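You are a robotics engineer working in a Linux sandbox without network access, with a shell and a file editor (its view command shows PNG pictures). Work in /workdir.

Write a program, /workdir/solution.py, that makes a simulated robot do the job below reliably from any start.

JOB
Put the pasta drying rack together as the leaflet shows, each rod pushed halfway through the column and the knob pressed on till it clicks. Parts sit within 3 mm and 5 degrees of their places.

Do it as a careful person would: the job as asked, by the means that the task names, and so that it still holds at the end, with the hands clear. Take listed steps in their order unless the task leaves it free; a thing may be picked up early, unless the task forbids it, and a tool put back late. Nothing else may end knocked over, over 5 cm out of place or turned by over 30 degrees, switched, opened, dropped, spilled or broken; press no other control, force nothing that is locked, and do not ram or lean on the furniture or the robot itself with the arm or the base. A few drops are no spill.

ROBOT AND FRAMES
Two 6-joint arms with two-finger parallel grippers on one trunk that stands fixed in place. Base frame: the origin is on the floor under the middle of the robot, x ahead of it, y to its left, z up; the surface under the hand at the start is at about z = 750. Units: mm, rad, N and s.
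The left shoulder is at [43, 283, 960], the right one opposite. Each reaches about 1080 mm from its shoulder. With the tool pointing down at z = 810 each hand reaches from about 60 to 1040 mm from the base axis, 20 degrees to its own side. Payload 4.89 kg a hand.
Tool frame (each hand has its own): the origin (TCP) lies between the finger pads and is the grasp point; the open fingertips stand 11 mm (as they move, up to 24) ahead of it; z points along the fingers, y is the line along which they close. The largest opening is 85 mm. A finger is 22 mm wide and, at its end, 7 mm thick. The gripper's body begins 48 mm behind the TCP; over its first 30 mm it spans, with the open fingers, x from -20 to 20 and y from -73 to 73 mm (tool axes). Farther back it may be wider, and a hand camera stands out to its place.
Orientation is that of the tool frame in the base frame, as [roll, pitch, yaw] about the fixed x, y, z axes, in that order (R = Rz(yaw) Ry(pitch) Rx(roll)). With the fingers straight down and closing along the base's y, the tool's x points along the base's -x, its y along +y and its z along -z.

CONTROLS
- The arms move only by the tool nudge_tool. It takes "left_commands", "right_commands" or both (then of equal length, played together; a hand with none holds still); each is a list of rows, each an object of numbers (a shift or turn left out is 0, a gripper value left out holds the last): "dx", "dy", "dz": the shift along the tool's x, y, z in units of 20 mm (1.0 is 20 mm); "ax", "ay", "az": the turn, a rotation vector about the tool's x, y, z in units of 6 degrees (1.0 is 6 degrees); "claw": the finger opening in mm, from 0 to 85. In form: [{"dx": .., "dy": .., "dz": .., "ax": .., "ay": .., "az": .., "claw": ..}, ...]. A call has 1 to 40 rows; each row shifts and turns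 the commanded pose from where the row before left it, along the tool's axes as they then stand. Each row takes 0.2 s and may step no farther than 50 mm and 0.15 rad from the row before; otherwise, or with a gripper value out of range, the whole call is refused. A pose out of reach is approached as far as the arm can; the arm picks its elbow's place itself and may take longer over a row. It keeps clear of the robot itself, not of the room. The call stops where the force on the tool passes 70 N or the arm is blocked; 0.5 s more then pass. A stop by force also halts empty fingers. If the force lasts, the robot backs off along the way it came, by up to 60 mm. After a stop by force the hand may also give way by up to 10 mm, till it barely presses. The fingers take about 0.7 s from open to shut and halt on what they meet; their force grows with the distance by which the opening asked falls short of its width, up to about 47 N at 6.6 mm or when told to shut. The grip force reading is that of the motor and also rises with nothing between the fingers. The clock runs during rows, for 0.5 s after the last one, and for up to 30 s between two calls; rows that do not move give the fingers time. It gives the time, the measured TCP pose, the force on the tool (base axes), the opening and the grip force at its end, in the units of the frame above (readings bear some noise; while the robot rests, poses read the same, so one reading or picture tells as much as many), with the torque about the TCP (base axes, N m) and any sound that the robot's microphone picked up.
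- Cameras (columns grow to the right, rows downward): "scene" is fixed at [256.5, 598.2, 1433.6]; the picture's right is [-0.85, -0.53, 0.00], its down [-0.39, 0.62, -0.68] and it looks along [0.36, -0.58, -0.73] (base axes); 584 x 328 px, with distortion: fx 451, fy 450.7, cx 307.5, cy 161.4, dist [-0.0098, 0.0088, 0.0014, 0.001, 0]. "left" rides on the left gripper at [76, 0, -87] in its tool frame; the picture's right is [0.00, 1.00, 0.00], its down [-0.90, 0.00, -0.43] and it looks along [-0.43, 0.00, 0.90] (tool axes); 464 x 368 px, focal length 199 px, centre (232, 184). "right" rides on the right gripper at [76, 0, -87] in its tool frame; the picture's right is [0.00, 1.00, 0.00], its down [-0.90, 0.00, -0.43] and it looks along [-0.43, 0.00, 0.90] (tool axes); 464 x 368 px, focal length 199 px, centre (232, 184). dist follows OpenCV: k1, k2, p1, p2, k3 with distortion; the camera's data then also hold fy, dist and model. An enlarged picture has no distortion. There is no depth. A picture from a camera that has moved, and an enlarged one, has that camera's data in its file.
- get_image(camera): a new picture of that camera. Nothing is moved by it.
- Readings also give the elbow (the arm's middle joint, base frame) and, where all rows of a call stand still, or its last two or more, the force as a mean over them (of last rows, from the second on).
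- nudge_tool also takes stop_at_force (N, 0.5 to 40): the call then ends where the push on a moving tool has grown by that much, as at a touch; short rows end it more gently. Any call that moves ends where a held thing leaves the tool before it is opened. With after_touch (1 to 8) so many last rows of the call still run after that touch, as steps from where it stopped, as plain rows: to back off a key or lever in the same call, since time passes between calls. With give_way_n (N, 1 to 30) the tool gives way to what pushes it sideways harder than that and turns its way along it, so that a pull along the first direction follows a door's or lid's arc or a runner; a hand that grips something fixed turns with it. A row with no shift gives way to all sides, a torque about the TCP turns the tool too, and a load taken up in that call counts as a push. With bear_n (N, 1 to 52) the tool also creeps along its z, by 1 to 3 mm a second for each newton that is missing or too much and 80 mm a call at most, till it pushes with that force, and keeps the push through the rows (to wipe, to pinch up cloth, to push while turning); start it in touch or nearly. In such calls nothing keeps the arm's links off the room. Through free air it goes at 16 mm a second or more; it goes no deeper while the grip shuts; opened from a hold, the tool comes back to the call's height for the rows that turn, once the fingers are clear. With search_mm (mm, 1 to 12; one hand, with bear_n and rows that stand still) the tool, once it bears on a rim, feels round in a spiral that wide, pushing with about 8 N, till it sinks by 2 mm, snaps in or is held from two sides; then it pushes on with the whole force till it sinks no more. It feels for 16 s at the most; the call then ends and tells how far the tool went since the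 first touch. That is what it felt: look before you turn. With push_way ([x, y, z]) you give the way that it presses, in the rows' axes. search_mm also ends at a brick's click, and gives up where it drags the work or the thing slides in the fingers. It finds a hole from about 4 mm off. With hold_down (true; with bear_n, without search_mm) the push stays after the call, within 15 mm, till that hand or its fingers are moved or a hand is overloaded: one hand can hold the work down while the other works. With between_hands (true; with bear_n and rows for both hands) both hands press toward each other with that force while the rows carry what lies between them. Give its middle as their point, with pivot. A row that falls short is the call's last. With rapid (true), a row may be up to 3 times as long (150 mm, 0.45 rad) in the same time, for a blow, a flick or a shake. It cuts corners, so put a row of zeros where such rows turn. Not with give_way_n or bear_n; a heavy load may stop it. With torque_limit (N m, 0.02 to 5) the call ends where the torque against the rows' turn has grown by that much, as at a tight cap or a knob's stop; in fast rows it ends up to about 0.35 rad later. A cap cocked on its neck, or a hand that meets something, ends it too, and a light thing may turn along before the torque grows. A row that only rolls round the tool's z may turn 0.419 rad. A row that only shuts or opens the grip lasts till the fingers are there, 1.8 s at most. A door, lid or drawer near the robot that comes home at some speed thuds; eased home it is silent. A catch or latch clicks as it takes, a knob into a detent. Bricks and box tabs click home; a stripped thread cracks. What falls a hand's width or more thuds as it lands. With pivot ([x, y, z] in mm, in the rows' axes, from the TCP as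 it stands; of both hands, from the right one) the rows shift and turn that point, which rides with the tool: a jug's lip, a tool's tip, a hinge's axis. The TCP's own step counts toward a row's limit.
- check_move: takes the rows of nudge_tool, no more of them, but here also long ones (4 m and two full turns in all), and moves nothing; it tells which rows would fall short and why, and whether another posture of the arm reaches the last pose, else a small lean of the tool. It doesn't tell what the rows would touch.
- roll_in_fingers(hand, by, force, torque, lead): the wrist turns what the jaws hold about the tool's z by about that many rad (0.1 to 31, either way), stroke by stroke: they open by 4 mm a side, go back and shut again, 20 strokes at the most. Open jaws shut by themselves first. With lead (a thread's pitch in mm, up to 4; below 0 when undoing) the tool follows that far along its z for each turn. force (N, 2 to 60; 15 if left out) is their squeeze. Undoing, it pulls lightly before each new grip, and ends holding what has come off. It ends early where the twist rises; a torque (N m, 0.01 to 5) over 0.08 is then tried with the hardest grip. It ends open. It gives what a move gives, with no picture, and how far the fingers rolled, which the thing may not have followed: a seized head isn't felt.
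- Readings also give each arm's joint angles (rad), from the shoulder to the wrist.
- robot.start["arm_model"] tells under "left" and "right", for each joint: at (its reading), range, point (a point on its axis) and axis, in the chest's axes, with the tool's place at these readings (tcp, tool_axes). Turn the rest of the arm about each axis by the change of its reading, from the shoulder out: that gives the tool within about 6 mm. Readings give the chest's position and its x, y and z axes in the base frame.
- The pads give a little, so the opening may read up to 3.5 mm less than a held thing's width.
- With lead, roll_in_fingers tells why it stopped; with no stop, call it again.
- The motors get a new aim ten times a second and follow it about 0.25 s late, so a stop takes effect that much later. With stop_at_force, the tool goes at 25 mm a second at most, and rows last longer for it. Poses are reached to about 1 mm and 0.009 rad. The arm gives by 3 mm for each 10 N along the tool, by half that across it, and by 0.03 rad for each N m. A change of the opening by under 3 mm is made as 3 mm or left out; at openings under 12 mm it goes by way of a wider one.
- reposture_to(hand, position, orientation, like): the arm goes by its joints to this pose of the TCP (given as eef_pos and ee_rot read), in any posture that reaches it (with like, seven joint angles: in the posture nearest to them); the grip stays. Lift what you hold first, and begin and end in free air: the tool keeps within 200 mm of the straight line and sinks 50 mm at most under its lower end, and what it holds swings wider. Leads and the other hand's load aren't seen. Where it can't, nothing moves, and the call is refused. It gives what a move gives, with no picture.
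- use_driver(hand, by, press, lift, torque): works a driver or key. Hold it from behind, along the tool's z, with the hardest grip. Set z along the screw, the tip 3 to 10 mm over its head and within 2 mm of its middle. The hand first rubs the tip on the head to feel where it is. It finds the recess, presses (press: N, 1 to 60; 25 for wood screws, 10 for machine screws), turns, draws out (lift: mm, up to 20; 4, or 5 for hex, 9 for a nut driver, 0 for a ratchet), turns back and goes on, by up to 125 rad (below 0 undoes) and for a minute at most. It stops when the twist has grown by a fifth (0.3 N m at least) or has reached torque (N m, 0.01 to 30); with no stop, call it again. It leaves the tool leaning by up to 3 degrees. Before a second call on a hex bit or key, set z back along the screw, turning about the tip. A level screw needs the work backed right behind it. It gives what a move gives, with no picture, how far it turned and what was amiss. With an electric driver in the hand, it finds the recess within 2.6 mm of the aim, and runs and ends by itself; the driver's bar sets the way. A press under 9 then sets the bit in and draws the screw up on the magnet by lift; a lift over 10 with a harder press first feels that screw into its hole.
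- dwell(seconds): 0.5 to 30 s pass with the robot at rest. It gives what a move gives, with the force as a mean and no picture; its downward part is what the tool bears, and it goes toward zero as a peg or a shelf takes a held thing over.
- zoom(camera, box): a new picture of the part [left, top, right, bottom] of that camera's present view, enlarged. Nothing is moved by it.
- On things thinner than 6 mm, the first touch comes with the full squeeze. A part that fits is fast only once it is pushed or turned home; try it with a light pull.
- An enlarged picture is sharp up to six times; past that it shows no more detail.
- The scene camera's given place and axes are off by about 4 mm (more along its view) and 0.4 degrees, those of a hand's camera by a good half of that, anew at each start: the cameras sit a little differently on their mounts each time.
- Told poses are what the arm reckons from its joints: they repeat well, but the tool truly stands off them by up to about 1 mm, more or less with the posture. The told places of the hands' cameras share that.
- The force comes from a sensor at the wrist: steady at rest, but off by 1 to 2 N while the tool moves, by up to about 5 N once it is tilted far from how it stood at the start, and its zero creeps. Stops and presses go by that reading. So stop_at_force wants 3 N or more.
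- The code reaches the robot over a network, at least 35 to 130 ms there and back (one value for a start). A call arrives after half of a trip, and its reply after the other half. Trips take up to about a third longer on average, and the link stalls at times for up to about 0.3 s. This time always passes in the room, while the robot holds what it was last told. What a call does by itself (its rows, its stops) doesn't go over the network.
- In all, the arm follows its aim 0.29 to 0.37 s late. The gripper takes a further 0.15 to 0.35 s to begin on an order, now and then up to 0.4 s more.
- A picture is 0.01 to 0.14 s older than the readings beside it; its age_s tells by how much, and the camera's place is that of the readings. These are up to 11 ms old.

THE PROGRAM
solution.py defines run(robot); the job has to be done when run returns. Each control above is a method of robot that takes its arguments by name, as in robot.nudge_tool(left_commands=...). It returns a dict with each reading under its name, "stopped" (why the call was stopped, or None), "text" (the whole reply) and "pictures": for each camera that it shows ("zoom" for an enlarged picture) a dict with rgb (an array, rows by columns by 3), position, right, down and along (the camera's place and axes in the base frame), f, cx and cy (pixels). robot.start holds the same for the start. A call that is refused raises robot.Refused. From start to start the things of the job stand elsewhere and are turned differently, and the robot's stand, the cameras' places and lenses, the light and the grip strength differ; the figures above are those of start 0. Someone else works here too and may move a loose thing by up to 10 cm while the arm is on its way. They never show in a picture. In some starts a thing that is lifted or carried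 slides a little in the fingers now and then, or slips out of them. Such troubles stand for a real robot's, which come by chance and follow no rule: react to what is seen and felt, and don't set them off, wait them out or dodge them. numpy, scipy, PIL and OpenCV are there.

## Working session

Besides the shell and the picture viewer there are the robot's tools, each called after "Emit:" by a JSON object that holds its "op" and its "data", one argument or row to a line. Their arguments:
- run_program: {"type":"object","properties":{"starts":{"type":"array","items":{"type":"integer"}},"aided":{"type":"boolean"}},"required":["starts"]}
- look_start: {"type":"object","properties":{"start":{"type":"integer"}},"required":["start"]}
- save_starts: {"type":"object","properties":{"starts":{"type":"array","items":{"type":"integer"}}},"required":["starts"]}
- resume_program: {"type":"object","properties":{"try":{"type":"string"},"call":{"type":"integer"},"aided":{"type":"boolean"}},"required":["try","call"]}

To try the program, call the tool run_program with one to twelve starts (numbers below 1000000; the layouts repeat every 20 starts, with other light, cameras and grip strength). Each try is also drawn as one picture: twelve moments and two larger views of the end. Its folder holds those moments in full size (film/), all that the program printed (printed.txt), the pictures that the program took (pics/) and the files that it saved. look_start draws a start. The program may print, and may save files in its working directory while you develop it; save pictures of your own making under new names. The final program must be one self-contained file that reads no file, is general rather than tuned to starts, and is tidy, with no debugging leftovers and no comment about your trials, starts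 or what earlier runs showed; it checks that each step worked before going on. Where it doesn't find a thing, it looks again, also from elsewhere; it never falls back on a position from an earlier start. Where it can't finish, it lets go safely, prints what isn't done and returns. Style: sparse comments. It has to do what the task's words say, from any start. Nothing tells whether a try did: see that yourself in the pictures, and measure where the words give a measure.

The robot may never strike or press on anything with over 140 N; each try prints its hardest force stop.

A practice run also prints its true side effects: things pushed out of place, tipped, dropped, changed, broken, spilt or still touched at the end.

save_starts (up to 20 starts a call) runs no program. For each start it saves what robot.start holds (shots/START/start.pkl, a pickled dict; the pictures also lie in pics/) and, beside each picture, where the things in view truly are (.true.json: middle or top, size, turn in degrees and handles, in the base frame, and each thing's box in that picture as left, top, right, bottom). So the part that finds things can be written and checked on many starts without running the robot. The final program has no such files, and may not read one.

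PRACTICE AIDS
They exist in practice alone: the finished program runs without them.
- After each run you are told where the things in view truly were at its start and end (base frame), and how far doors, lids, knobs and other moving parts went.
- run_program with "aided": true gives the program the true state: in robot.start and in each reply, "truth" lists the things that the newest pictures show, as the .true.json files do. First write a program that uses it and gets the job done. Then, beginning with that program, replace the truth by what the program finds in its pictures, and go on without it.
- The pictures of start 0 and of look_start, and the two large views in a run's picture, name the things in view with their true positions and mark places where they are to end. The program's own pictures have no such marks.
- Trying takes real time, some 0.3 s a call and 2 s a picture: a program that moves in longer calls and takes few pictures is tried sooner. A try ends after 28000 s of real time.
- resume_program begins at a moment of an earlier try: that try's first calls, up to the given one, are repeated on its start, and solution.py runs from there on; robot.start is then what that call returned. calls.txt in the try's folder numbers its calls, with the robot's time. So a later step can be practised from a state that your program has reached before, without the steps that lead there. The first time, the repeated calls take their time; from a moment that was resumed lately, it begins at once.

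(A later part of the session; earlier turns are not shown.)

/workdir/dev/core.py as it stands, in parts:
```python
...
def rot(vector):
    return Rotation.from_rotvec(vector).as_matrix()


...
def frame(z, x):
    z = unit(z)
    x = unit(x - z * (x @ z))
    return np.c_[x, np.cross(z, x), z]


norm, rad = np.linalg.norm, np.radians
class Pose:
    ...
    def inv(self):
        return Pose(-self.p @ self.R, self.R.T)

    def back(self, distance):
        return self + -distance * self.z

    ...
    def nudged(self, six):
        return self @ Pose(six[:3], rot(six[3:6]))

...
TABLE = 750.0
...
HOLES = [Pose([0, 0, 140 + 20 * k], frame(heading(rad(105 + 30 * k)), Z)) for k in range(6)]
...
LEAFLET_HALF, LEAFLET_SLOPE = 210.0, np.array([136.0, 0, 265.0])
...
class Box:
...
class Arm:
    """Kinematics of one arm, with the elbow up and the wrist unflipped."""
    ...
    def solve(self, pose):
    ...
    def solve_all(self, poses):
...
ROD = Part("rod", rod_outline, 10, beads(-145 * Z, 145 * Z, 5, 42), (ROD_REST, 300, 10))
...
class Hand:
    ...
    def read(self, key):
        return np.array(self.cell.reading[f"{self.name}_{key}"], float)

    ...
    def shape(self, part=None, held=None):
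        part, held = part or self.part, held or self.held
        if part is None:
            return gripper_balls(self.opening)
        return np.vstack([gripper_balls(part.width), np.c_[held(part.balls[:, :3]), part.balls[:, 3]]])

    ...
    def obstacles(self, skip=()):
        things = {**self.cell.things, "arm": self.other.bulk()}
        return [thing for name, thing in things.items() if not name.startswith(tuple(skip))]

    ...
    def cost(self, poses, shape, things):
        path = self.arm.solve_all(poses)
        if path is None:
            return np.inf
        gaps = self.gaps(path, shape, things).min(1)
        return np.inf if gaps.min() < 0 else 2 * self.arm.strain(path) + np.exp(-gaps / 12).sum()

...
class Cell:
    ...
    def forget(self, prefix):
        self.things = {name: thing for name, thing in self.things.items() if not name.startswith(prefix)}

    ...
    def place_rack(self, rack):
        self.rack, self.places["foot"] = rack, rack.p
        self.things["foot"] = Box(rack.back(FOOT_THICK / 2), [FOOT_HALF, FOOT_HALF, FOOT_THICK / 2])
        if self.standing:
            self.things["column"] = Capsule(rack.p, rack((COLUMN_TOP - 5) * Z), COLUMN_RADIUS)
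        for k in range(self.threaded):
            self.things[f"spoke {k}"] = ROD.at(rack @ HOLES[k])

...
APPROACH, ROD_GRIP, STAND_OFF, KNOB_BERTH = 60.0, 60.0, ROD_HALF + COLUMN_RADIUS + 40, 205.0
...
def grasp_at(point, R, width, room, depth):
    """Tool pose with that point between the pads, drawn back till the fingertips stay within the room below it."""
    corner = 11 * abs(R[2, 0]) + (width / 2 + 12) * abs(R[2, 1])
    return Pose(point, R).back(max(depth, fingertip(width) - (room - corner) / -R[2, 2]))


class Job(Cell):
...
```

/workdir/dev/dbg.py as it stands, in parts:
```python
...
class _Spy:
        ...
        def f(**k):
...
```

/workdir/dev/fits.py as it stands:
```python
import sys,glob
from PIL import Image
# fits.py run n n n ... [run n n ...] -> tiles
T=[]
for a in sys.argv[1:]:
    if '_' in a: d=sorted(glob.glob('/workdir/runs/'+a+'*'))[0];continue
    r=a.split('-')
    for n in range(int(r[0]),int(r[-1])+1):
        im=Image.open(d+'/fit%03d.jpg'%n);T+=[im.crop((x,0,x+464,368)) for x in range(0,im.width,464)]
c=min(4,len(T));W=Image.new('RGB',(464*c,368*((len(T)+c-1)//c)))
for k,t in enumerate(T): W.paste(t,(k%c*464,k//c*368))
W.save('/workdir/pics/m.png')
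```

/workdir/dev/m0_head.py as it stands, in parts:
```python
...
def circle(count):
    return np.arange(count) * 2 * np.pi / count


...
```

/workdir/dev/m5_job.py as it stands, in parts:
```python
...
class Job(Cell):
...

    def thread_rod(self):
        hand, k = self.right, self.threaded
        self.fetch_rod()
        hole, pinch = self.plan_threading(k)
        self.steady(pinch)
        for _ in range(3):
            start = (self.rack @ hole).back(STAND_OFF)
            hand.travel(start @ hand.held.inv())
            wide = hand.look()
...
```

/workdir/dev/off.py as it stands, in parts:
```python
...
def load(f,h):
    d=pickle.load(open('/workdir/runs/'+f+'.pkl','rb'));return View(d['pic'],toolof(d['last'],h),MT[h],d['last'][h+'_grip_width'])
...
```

View /workdir/pics/m.png

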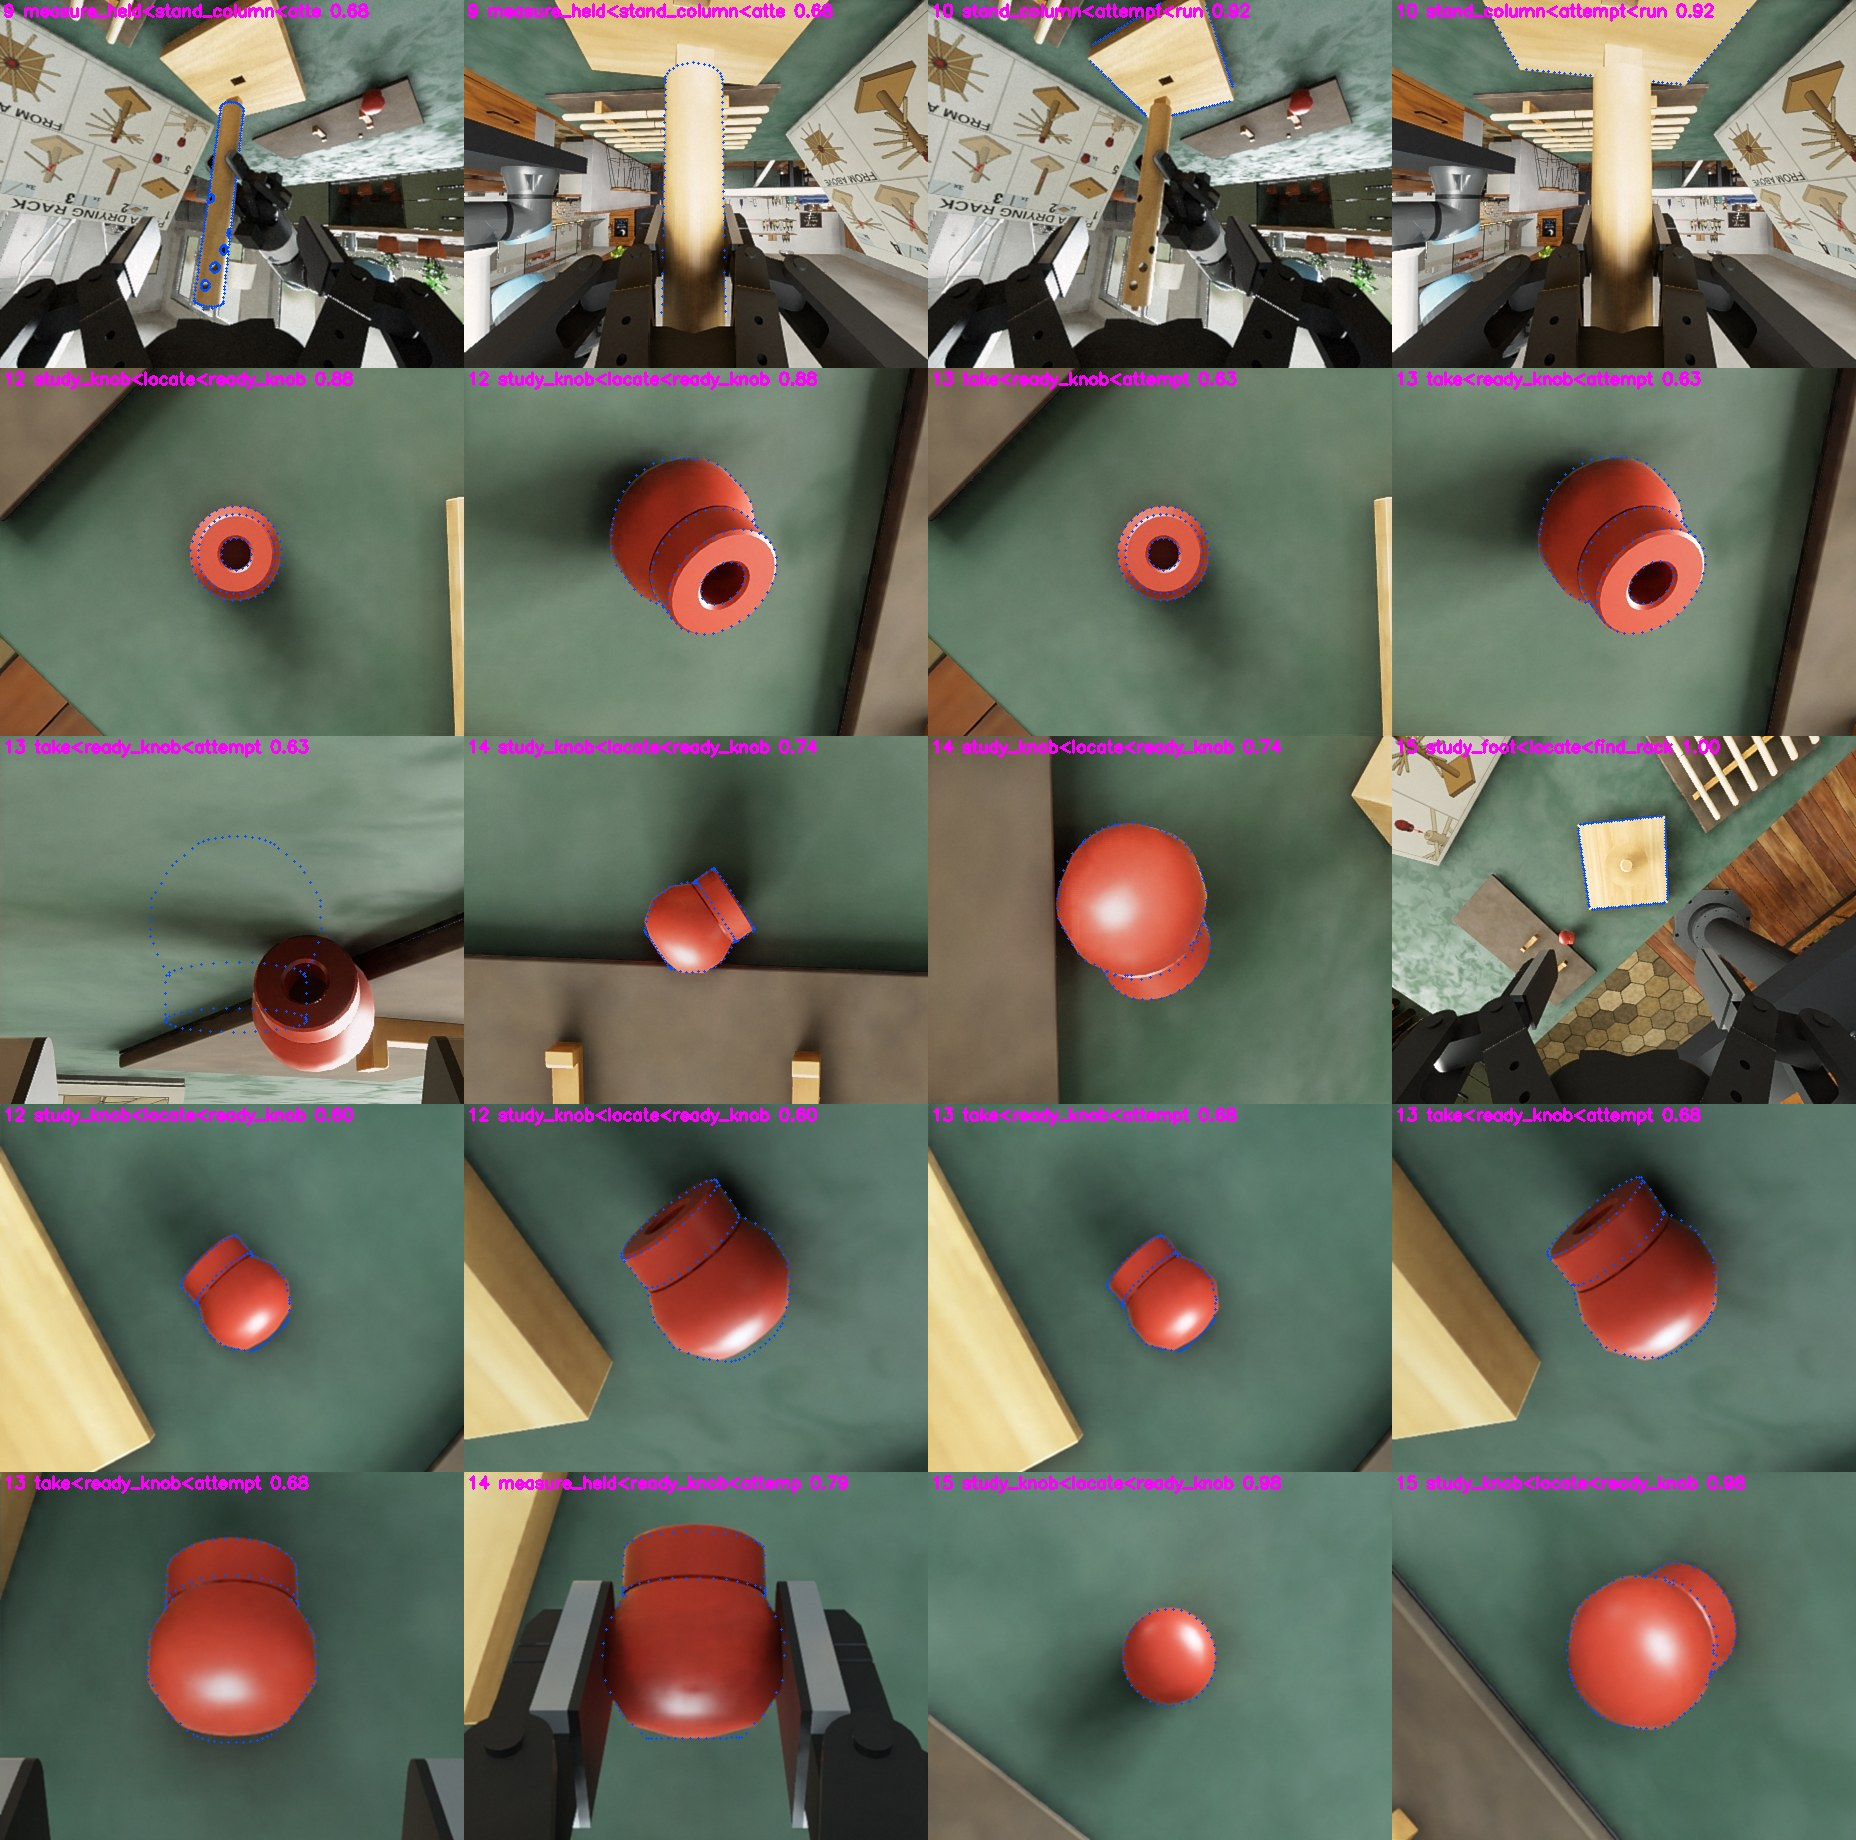

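```bash
cd /workdir; for s in 0 10 18; do echo == $s; grep -E -B1 'FIT [0-9]+ (thread_rod|measure_held<thread)' runs/012_start$s/dbg.txt | grep -E 'FIT' | sed 's/  */ /g; s/<run//g; s/<attempt//; s/thread_rod//; s/ z .*//'| cut -c1-150; done; grep truth runs/012_start0/dbg.txt | grep -o "(' rod', [0-9]*, [0-9]*, 91[0-9], [0-9-]*" | uniq -c; sed -n '/FIT 19 /,/FIT 20 /p' runs/012_start0/dbg.txt | grep -v truth | cut -c1-140
```

```text
== 0
 FIT 16 measure_held< rod q=0.53 d [ 5.1 -1.1 -1.8 0.3 -1.5 0.4] at [ 636.8 -131.3 914.6]
 FIT 17 measure_held< rod q=0.65 d [ 0.1 -0. 0.2 0. 0.1 0. ] at [ 636.9 -131.3 914.2]
 FIT 18  column q=0.72 d [ 0.9 1.4 0.6 -1.8 -0. -0. ] at [635.3 83.1 774.9]
 FIT 19  rod q=0.83 d [-0.7 -1. 4.3 2.3 0.7 -0. ] at [634.4 87.5 914.2]
 FIT 22 measure_held< rod q=0.77 d [ 1.5 -0.7 0.2 -0. -1.9 -0.1] at [739.7 -96.6 934.6]
 FIT 23 measure_held< rod q=0.85 d [ 0.1 0.1 -0. -0. 0.1 -0. ] at [739.6 -96.7 934.5]
 FIT 24  column q=0.85 d [ 0.5 1.8 0.4 -1.3 -0. -0. ] at [635.2 83.7 774.5]
 FIT 25  rod q=0.87 d [-0. -0.7 0.6 0.2 0.9 -0. ] at [634.3 83.9 934.5]
== 10
 FIT 19 measure_held< rod q=0.78 d [-0.5 -0. -1.6 0.1 -0.6 0.2] at [513.7 70.6 916. ]
 FIT 20 measure_held< rod q=0.79 d [ 0.5 -0.2 0.8 0.1 0.8 0.1] at [513.7 70.7 914.2]
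 FIT 21  column q=0.87 d [-0.5 -0.7 1. -0.4 0. -0. ] at [720.8 64.1 773.5]
 FIT 22  rod q=0.70 d [-0.2 0.5 -0.6 -0. 0.2 -0. ] at [720.2 63.8 913.1]
 FIT 25 measure_held< rod q=0.72 d [ 0.2 0.1 -0.3 0.1 -0.1 0.1] at [536.2 -33.9 934.5]
 FIT 26 measure_held< rod q=0.81 d [ 0.1 -0.1 -0.1 0. 0.1 0.1] at [536.2 -34.1 934.4]
 FIT 27  column q=0.86 d [-0.7 -0.5 0.4 -0.6 0. 0. ] at [720. 64.2 773.3]
 FIT 28  rod q=0.91 d [-0.6 0.2 0.3 0.4 0.3 0. ] at [720.3 64.1 932.7]
 FIT 31 measure_held< rod q=0.65 d [-2.4 -0. 0.9 -0. -0.3 -0. ] at [ 610. -111.8 954. ]
 FIT 32 measure_held< rod q=0.60 d [ 0.3 -0.1 -0.1 0. 0.5 0.1] at [ 609.9 -112.1 953.3]
 FIT 33  column q=0.83 d [-0.1 -0.2 0.3 -0.2 -0. 0. ] at [719.8 63.9 773.9]
 FIT 34  rod q=0.91 d [-0.7 -0.4 -2.2 -0.3 0.3 -0. ] at [718.3 62.3 953.2]
 FIT 37 measure_held< rod q=0.75 d [-0.5 0.1 -1. 0. -0.1 0. ] at [ 711.6 -144.4 975.1]
 FIT 38 measure_held< rod q=0.70 d [ 0.2 0. 0. -0. 0.3 -0. ] at [ 711.6 -144.6 974.7]
 FIT 39  column q=0.74 d [-0.1 0.7 -0.2 -0.8 -0. -0. ] at [720.5 63.3 773.9]
 FIT 40  rod q=0.91 d [-1.1 -0.4 -0.1 0.3 0.3 0. ] at [720.1 63.2 972.7]
 FIT 43 measure_held< rod q=0.72 d [ 0.1 -0.7 -0.1 0.1 -0.2 0.1] at [ 816.6 -120.4 993.1]
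 FIT 44 measure_held< rod q=0.79 d [ 0.1 0.1 -0. -0. 0.1 -0.1] at [ 816.5 -120.6 992.9]
 FIT 45  column q=0.91 d [-0.2 0.2 -0.6 -0.6 -0. -0. ] at [720.3 63.1 773.8]
 FIT 46  rod q=0.74 d [-0.5 0.2 -0.1 -0.4 0.3 -0. ] at [720.6 63.1 993.4]
== 18
 FIT 16 measure_held< rod q=0.87 d [-0.8 0.1 -1.2 0. -0.8 0. ] at [596.8 2.1 916.9]
 FIT 17 measure_held< rod q=0.79 d [ 0.7 0. 0.6 -0. 1. -0. ] at [596.6 2. 915. ]
 FIT 18  column q=0.93 d [-1.1 -1.3 1.2 0.4 0. 0. ] at [770.7 118. 772.9]
 FIT 19  rod q=0.78 d [ 0.1 -0.9 0.4 -0.2 0.1 0. ] at [770.5 119. 913.1]
 FIT 22 measure_held< rod q=0.80 d [ 0. -0. -0.3 -0.1 0. -0.1] at [676.2 -69.6 935.4]
 FIT 23 measure_held< rod q=0.81 d [ 0.1 -0. -0.1 -0. 0.2 -0. ] at [676.2 -69.7 935.3]
 FIT 24  column q=0.81 d [-0.7 -0.7 -0. 0.2 -0. 0. ] at [769.8 116.5 773.3]
 FIT 25  rod q=0.89 d [-0.3 0. -0.1 -0. 0.1 0. ] at [769.8 116.5 933.1]
 FIT 28 measure_held< rod q=0.80 d [-0.1 -0.1 -0.3 -0.1 -0. -0.1] at [782.2 -91.6 954.3]
 FIT 29 measure_held< rod q=0.68 d [ 0.3 0.1 0. -0. 0.5 -0.1] at [782. -91.9 953.6]
 FIT 30  column q=0.93 d [-1.1 -0.3 0.6 0.3 -0. 0. ] at [770.1 116.8 772.9]
 FIT 31  rod q=0.84 d [-0.8 -0. 2.1 -0. -0.3 -0. ] at [769.9 118.9 952.1]
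 FIT 34 measure_held< rod q=0.87 d [-0.4 -0.5 -0.8 -0. -0.5 -0. ] at [883.9 -58.1 975.9]
 FIT 35 measure_held< rod q=0.84 d [ 0.4 0.2 0.5 -0.1 0.7 -0.1] at [884.3 -58. 974.6]
 FIT 36  column q=0.83 d [-0.8 1.9 1.4 -0.4 0. 0. ] at [771.3 118.4 773.2]
 FIT 37  rod q=0.87 d [ 0.3 -0.6 -0.6 0.2 0.1 0. ] at [771. 117.6 973.1]
      1 (' rod', 635, 86, 913, 91
      9 (' rod', 634, 86, 913, 91
      8 (' rod', 635, 86, 913, 91
  FIT 19 thread_rod<attempt<run rod q=0.83 d [-0.7 -1.   4.3  2.3  0.7 -0. ] at [634.4  87.5 914.2] z [-0.017, 1.0, 0.013]
87 t=170 R slide<thread_rod<attempt n=7 [633.3, -4.1, 979.6] F [1.5, 0.4, -1.0] w 26.0   
88 t=174 R travel<peer<send_to_look n=14 [534.1, -36.9, 1095.6] F [0.3, 0.1, -0.4] w 26.0   
89 t=176 R claw<peer<send_to_look n=3 [534.2, -36.9, 1095.6] F [0.0, -0.1, -0.6] w 85.1   
  FIT 20 study_rod<locate<fetch_rod rod q=0.99 d [-1.1  0.5 -0.6  0.1  0.   0. ] at [ 575.5 -117.   773.9] z [1.0, 0.01, 0.0]
```

```bash
cd /workdir/dev; cat > mock.py <<'EOF'
"""kinematic mock: no physics, no pictures"""
import pickle,json,time,sys
exec(open('/workdir/dev/core.py').read())
np.set_printoptions(suppress=True,linewidth=190,precision=2)
def layout(s):
    th={}
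    for ss in (s,s+20):
      for c in('scene','left','right'):
        for x in json.load(open(f'/workdir/shots/{ss}/pics/000_{c}.true.json'))['things']: th.setdefault(x['name'],{})[tuple(x['centre'])]=x
    return {k:list(v.values()) for k,v in th.items()}
class Mock:
    class Refused(Exception): pass
    def __init__(s,n=0):
        s.start=pickle.load(open(f'/workdir/shots/{n}/start.pkl','rb'));s.l=dict(s.start);s.arms={h:Arm(h,s.start) for h in('left','right')};s.rows=0
    def nudge_tool(s,**k):
        h='left' if 'left_commands' in k else 'right';l=s.l=dict(s.l)
        P=Pose(l[h+'_eef_pos'],Rotation.from_euler('xyz',l[h+'_ee_rot']).as_matrix())
        assert 1<=len(k[h+'_commands'])<=40
        for r in k[h+'_commands']:
            v=np.array([r.get(n,0) for n in('dx','dy','dz','ax','ay','az')])*np.r_[20,20,20,rad([6,6,6])]
            assert norm(v[:3])<=50 and norm(v[3:])<=.15,v
            P=P.nudged(v);s.rows+=1
            if 'claw' in r: l[h+'_grip_width']=r['claw'] or s.width(h,P)
        l[h+'_eef_pos']=P.p;l[h+'_ee_rot']=Rotation.from_matrix(P.R).as_euler('xyz')
        q=s.arms[h].solve(P);assert q is not None,'unreachable';l[h+'_joint angles']=np.insert(q,2,0)
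        return l
def leaflet_into(job,c,yaw):
    job.leaflet=Pose([*c[:2],TABLE],rot(Z*yaw))@Pose([-92,0,0])
    sheet = job.leaflet @ Pose(LEAFLET_SLOPE / 2, frame(LEAFLET_SLOPE, X))
    job.things["leaflet"] = Box(sheet, [6, LEAFLET_HALF + 6, norm(LEAFLET_SLOPE) / 2 + 3])
    job.things["leaflet base"] = Box(job.leaflet @ Pose(97 * X), [100, LEAFLET_HALF + 6, 4])
EOF
cat > p1.py <<'EOF'
from mock import *
for s in range(20):
    L=layout(s);job=Job(Mock(s));f=L['pasta rack foot'][0];lf=L['pasta rack leaflet'][0]
    leaflet_into(job,lf['centre'],rad(lf['yaw']+90));job.standing=True
    R=frame(X,Z)@frame(np.sin(rad(30))*Z-np.cos(rad(30))*X,-Z);g=grasp_at(-60*X,R,10,15,12);h=job.right;h.part=ROD;h.held=g.inv()@Pose([0,0,0],frame(X,Z))
    o=''
    for k in (0,5):
      o+=' | '
      for phi in range(110,360,10):
        job.forget('spoke');job.threaded=k;job.place_rack(Pose([*f['centre'][:2],774],rot(Z*rad(phi-180-105-30*k))))
        things=h.obstacles(skip=('arm','column'));res='k'
        for roll in rad([0,15,-15,30,-30,45,-45]):
            hole=HOLES[k]@Pose(R=rot(Z*roll));poses=[(job.rack@hole).back(d)@h.held.inv() for d in (STAND_OFF+15,140,70,0)]
            if h.arm.solve_all(poses) is not None: res='c'
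            if h.cost(poses,h.shape(),things)<np.inf: res='.' if roll==0 else str(int(abs(np.degrees(roll))/15+.5));break
        o+=res
    print('%2d'%s,f['centre'][:2],np.array(lf['centre'][:2])-f['centre'][:2],'\t',o)
print(' '*43+''.join(str(p//10%10) for p in range(110,360,10)))
EOF
python3 p1.py
```

```text
 0 [634.0, 83.0] [ 267. -123.] 	  | cccccc11............1cckk | cccc21..............12ckk
 1 [560.0, 93.0] [ 370. -110.] 	  | cccccccc31............1ck | cccccccc31...........12kkTraceback (most recent call last):
  File "/workdir/dev/p1.py", line 3, in <module>
    L=layout(s);job=Job(Mock(s));f=L['pasta rack foot'][0];lf=L['pasta rack leaflet'][0]
                                                              ~^^^^^^^^^^^^^^^^^^^^^^
KeyError: 'pasta rack leaflet'
```

```bash
cd /workdir/dev; cat > g10.py <<'EOF'
from mock import *
from PIL import Image
ims=[]
for s in (4,13,14,3):
    d=pickle.load(open(f'../shots/{s}/start.pkl','rb'));p=d['pictures']['scene']
    C=Pose(p['position'],np.c_[p['right'],p['down'],p['along']]);im=cv2.resize(np.clip(p['rgb']**.7*5.3,0,255).astype(np.uint8),None,fx=1.6,fy=1.6)
    pr=lambda P:tuple(int(1.6*v) for v in (lambda l:l[:2]/l[2]*p['f']+[p['cx'],p['cy']])(C.inv()(P)))
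    def seg(a,b,c):
        for t in np.linspace(0,1,60):
            P=np.array(a)*(1-t)+t*np.array(b)
            if C.inv()(P)[2]>50: cv2.circle(im,pr(P),1,c,-1)
    seg((0,0,800),(0,0,1600),(255,0,0));seg((-60,0,800),(-60,0,1600),(255,255,0))
    for z in(800,1000,1200,1400,1500): seg((-30,0,z),(60,0,z),(0,255,0))
    for a,b in(((160,-520),(160,520)),((160,520),(-100,520)),((-100,520),(-100,-520)),((-100,-520),(160,-520))): seg((*a,800),(*b,800),(0,255,255))
    ims.append(im);print(p['position'])
Image.fromarray(np.vstack([np.hstack(ims[:2]),np.hstack(ims[2:])])).save('../pics/m2.png')
EOF
python3 g10.py; python3 fits.py 012_start0 16 19 012_start10 31 34 012_start18 28 31 16 19
```

```text
[  70.  -945.  2214.1]
[   62.9 -1233.3  1851. ]
[  15.6 -815.5 2284.6]
[ 246.1  549.7 1680.2]
```

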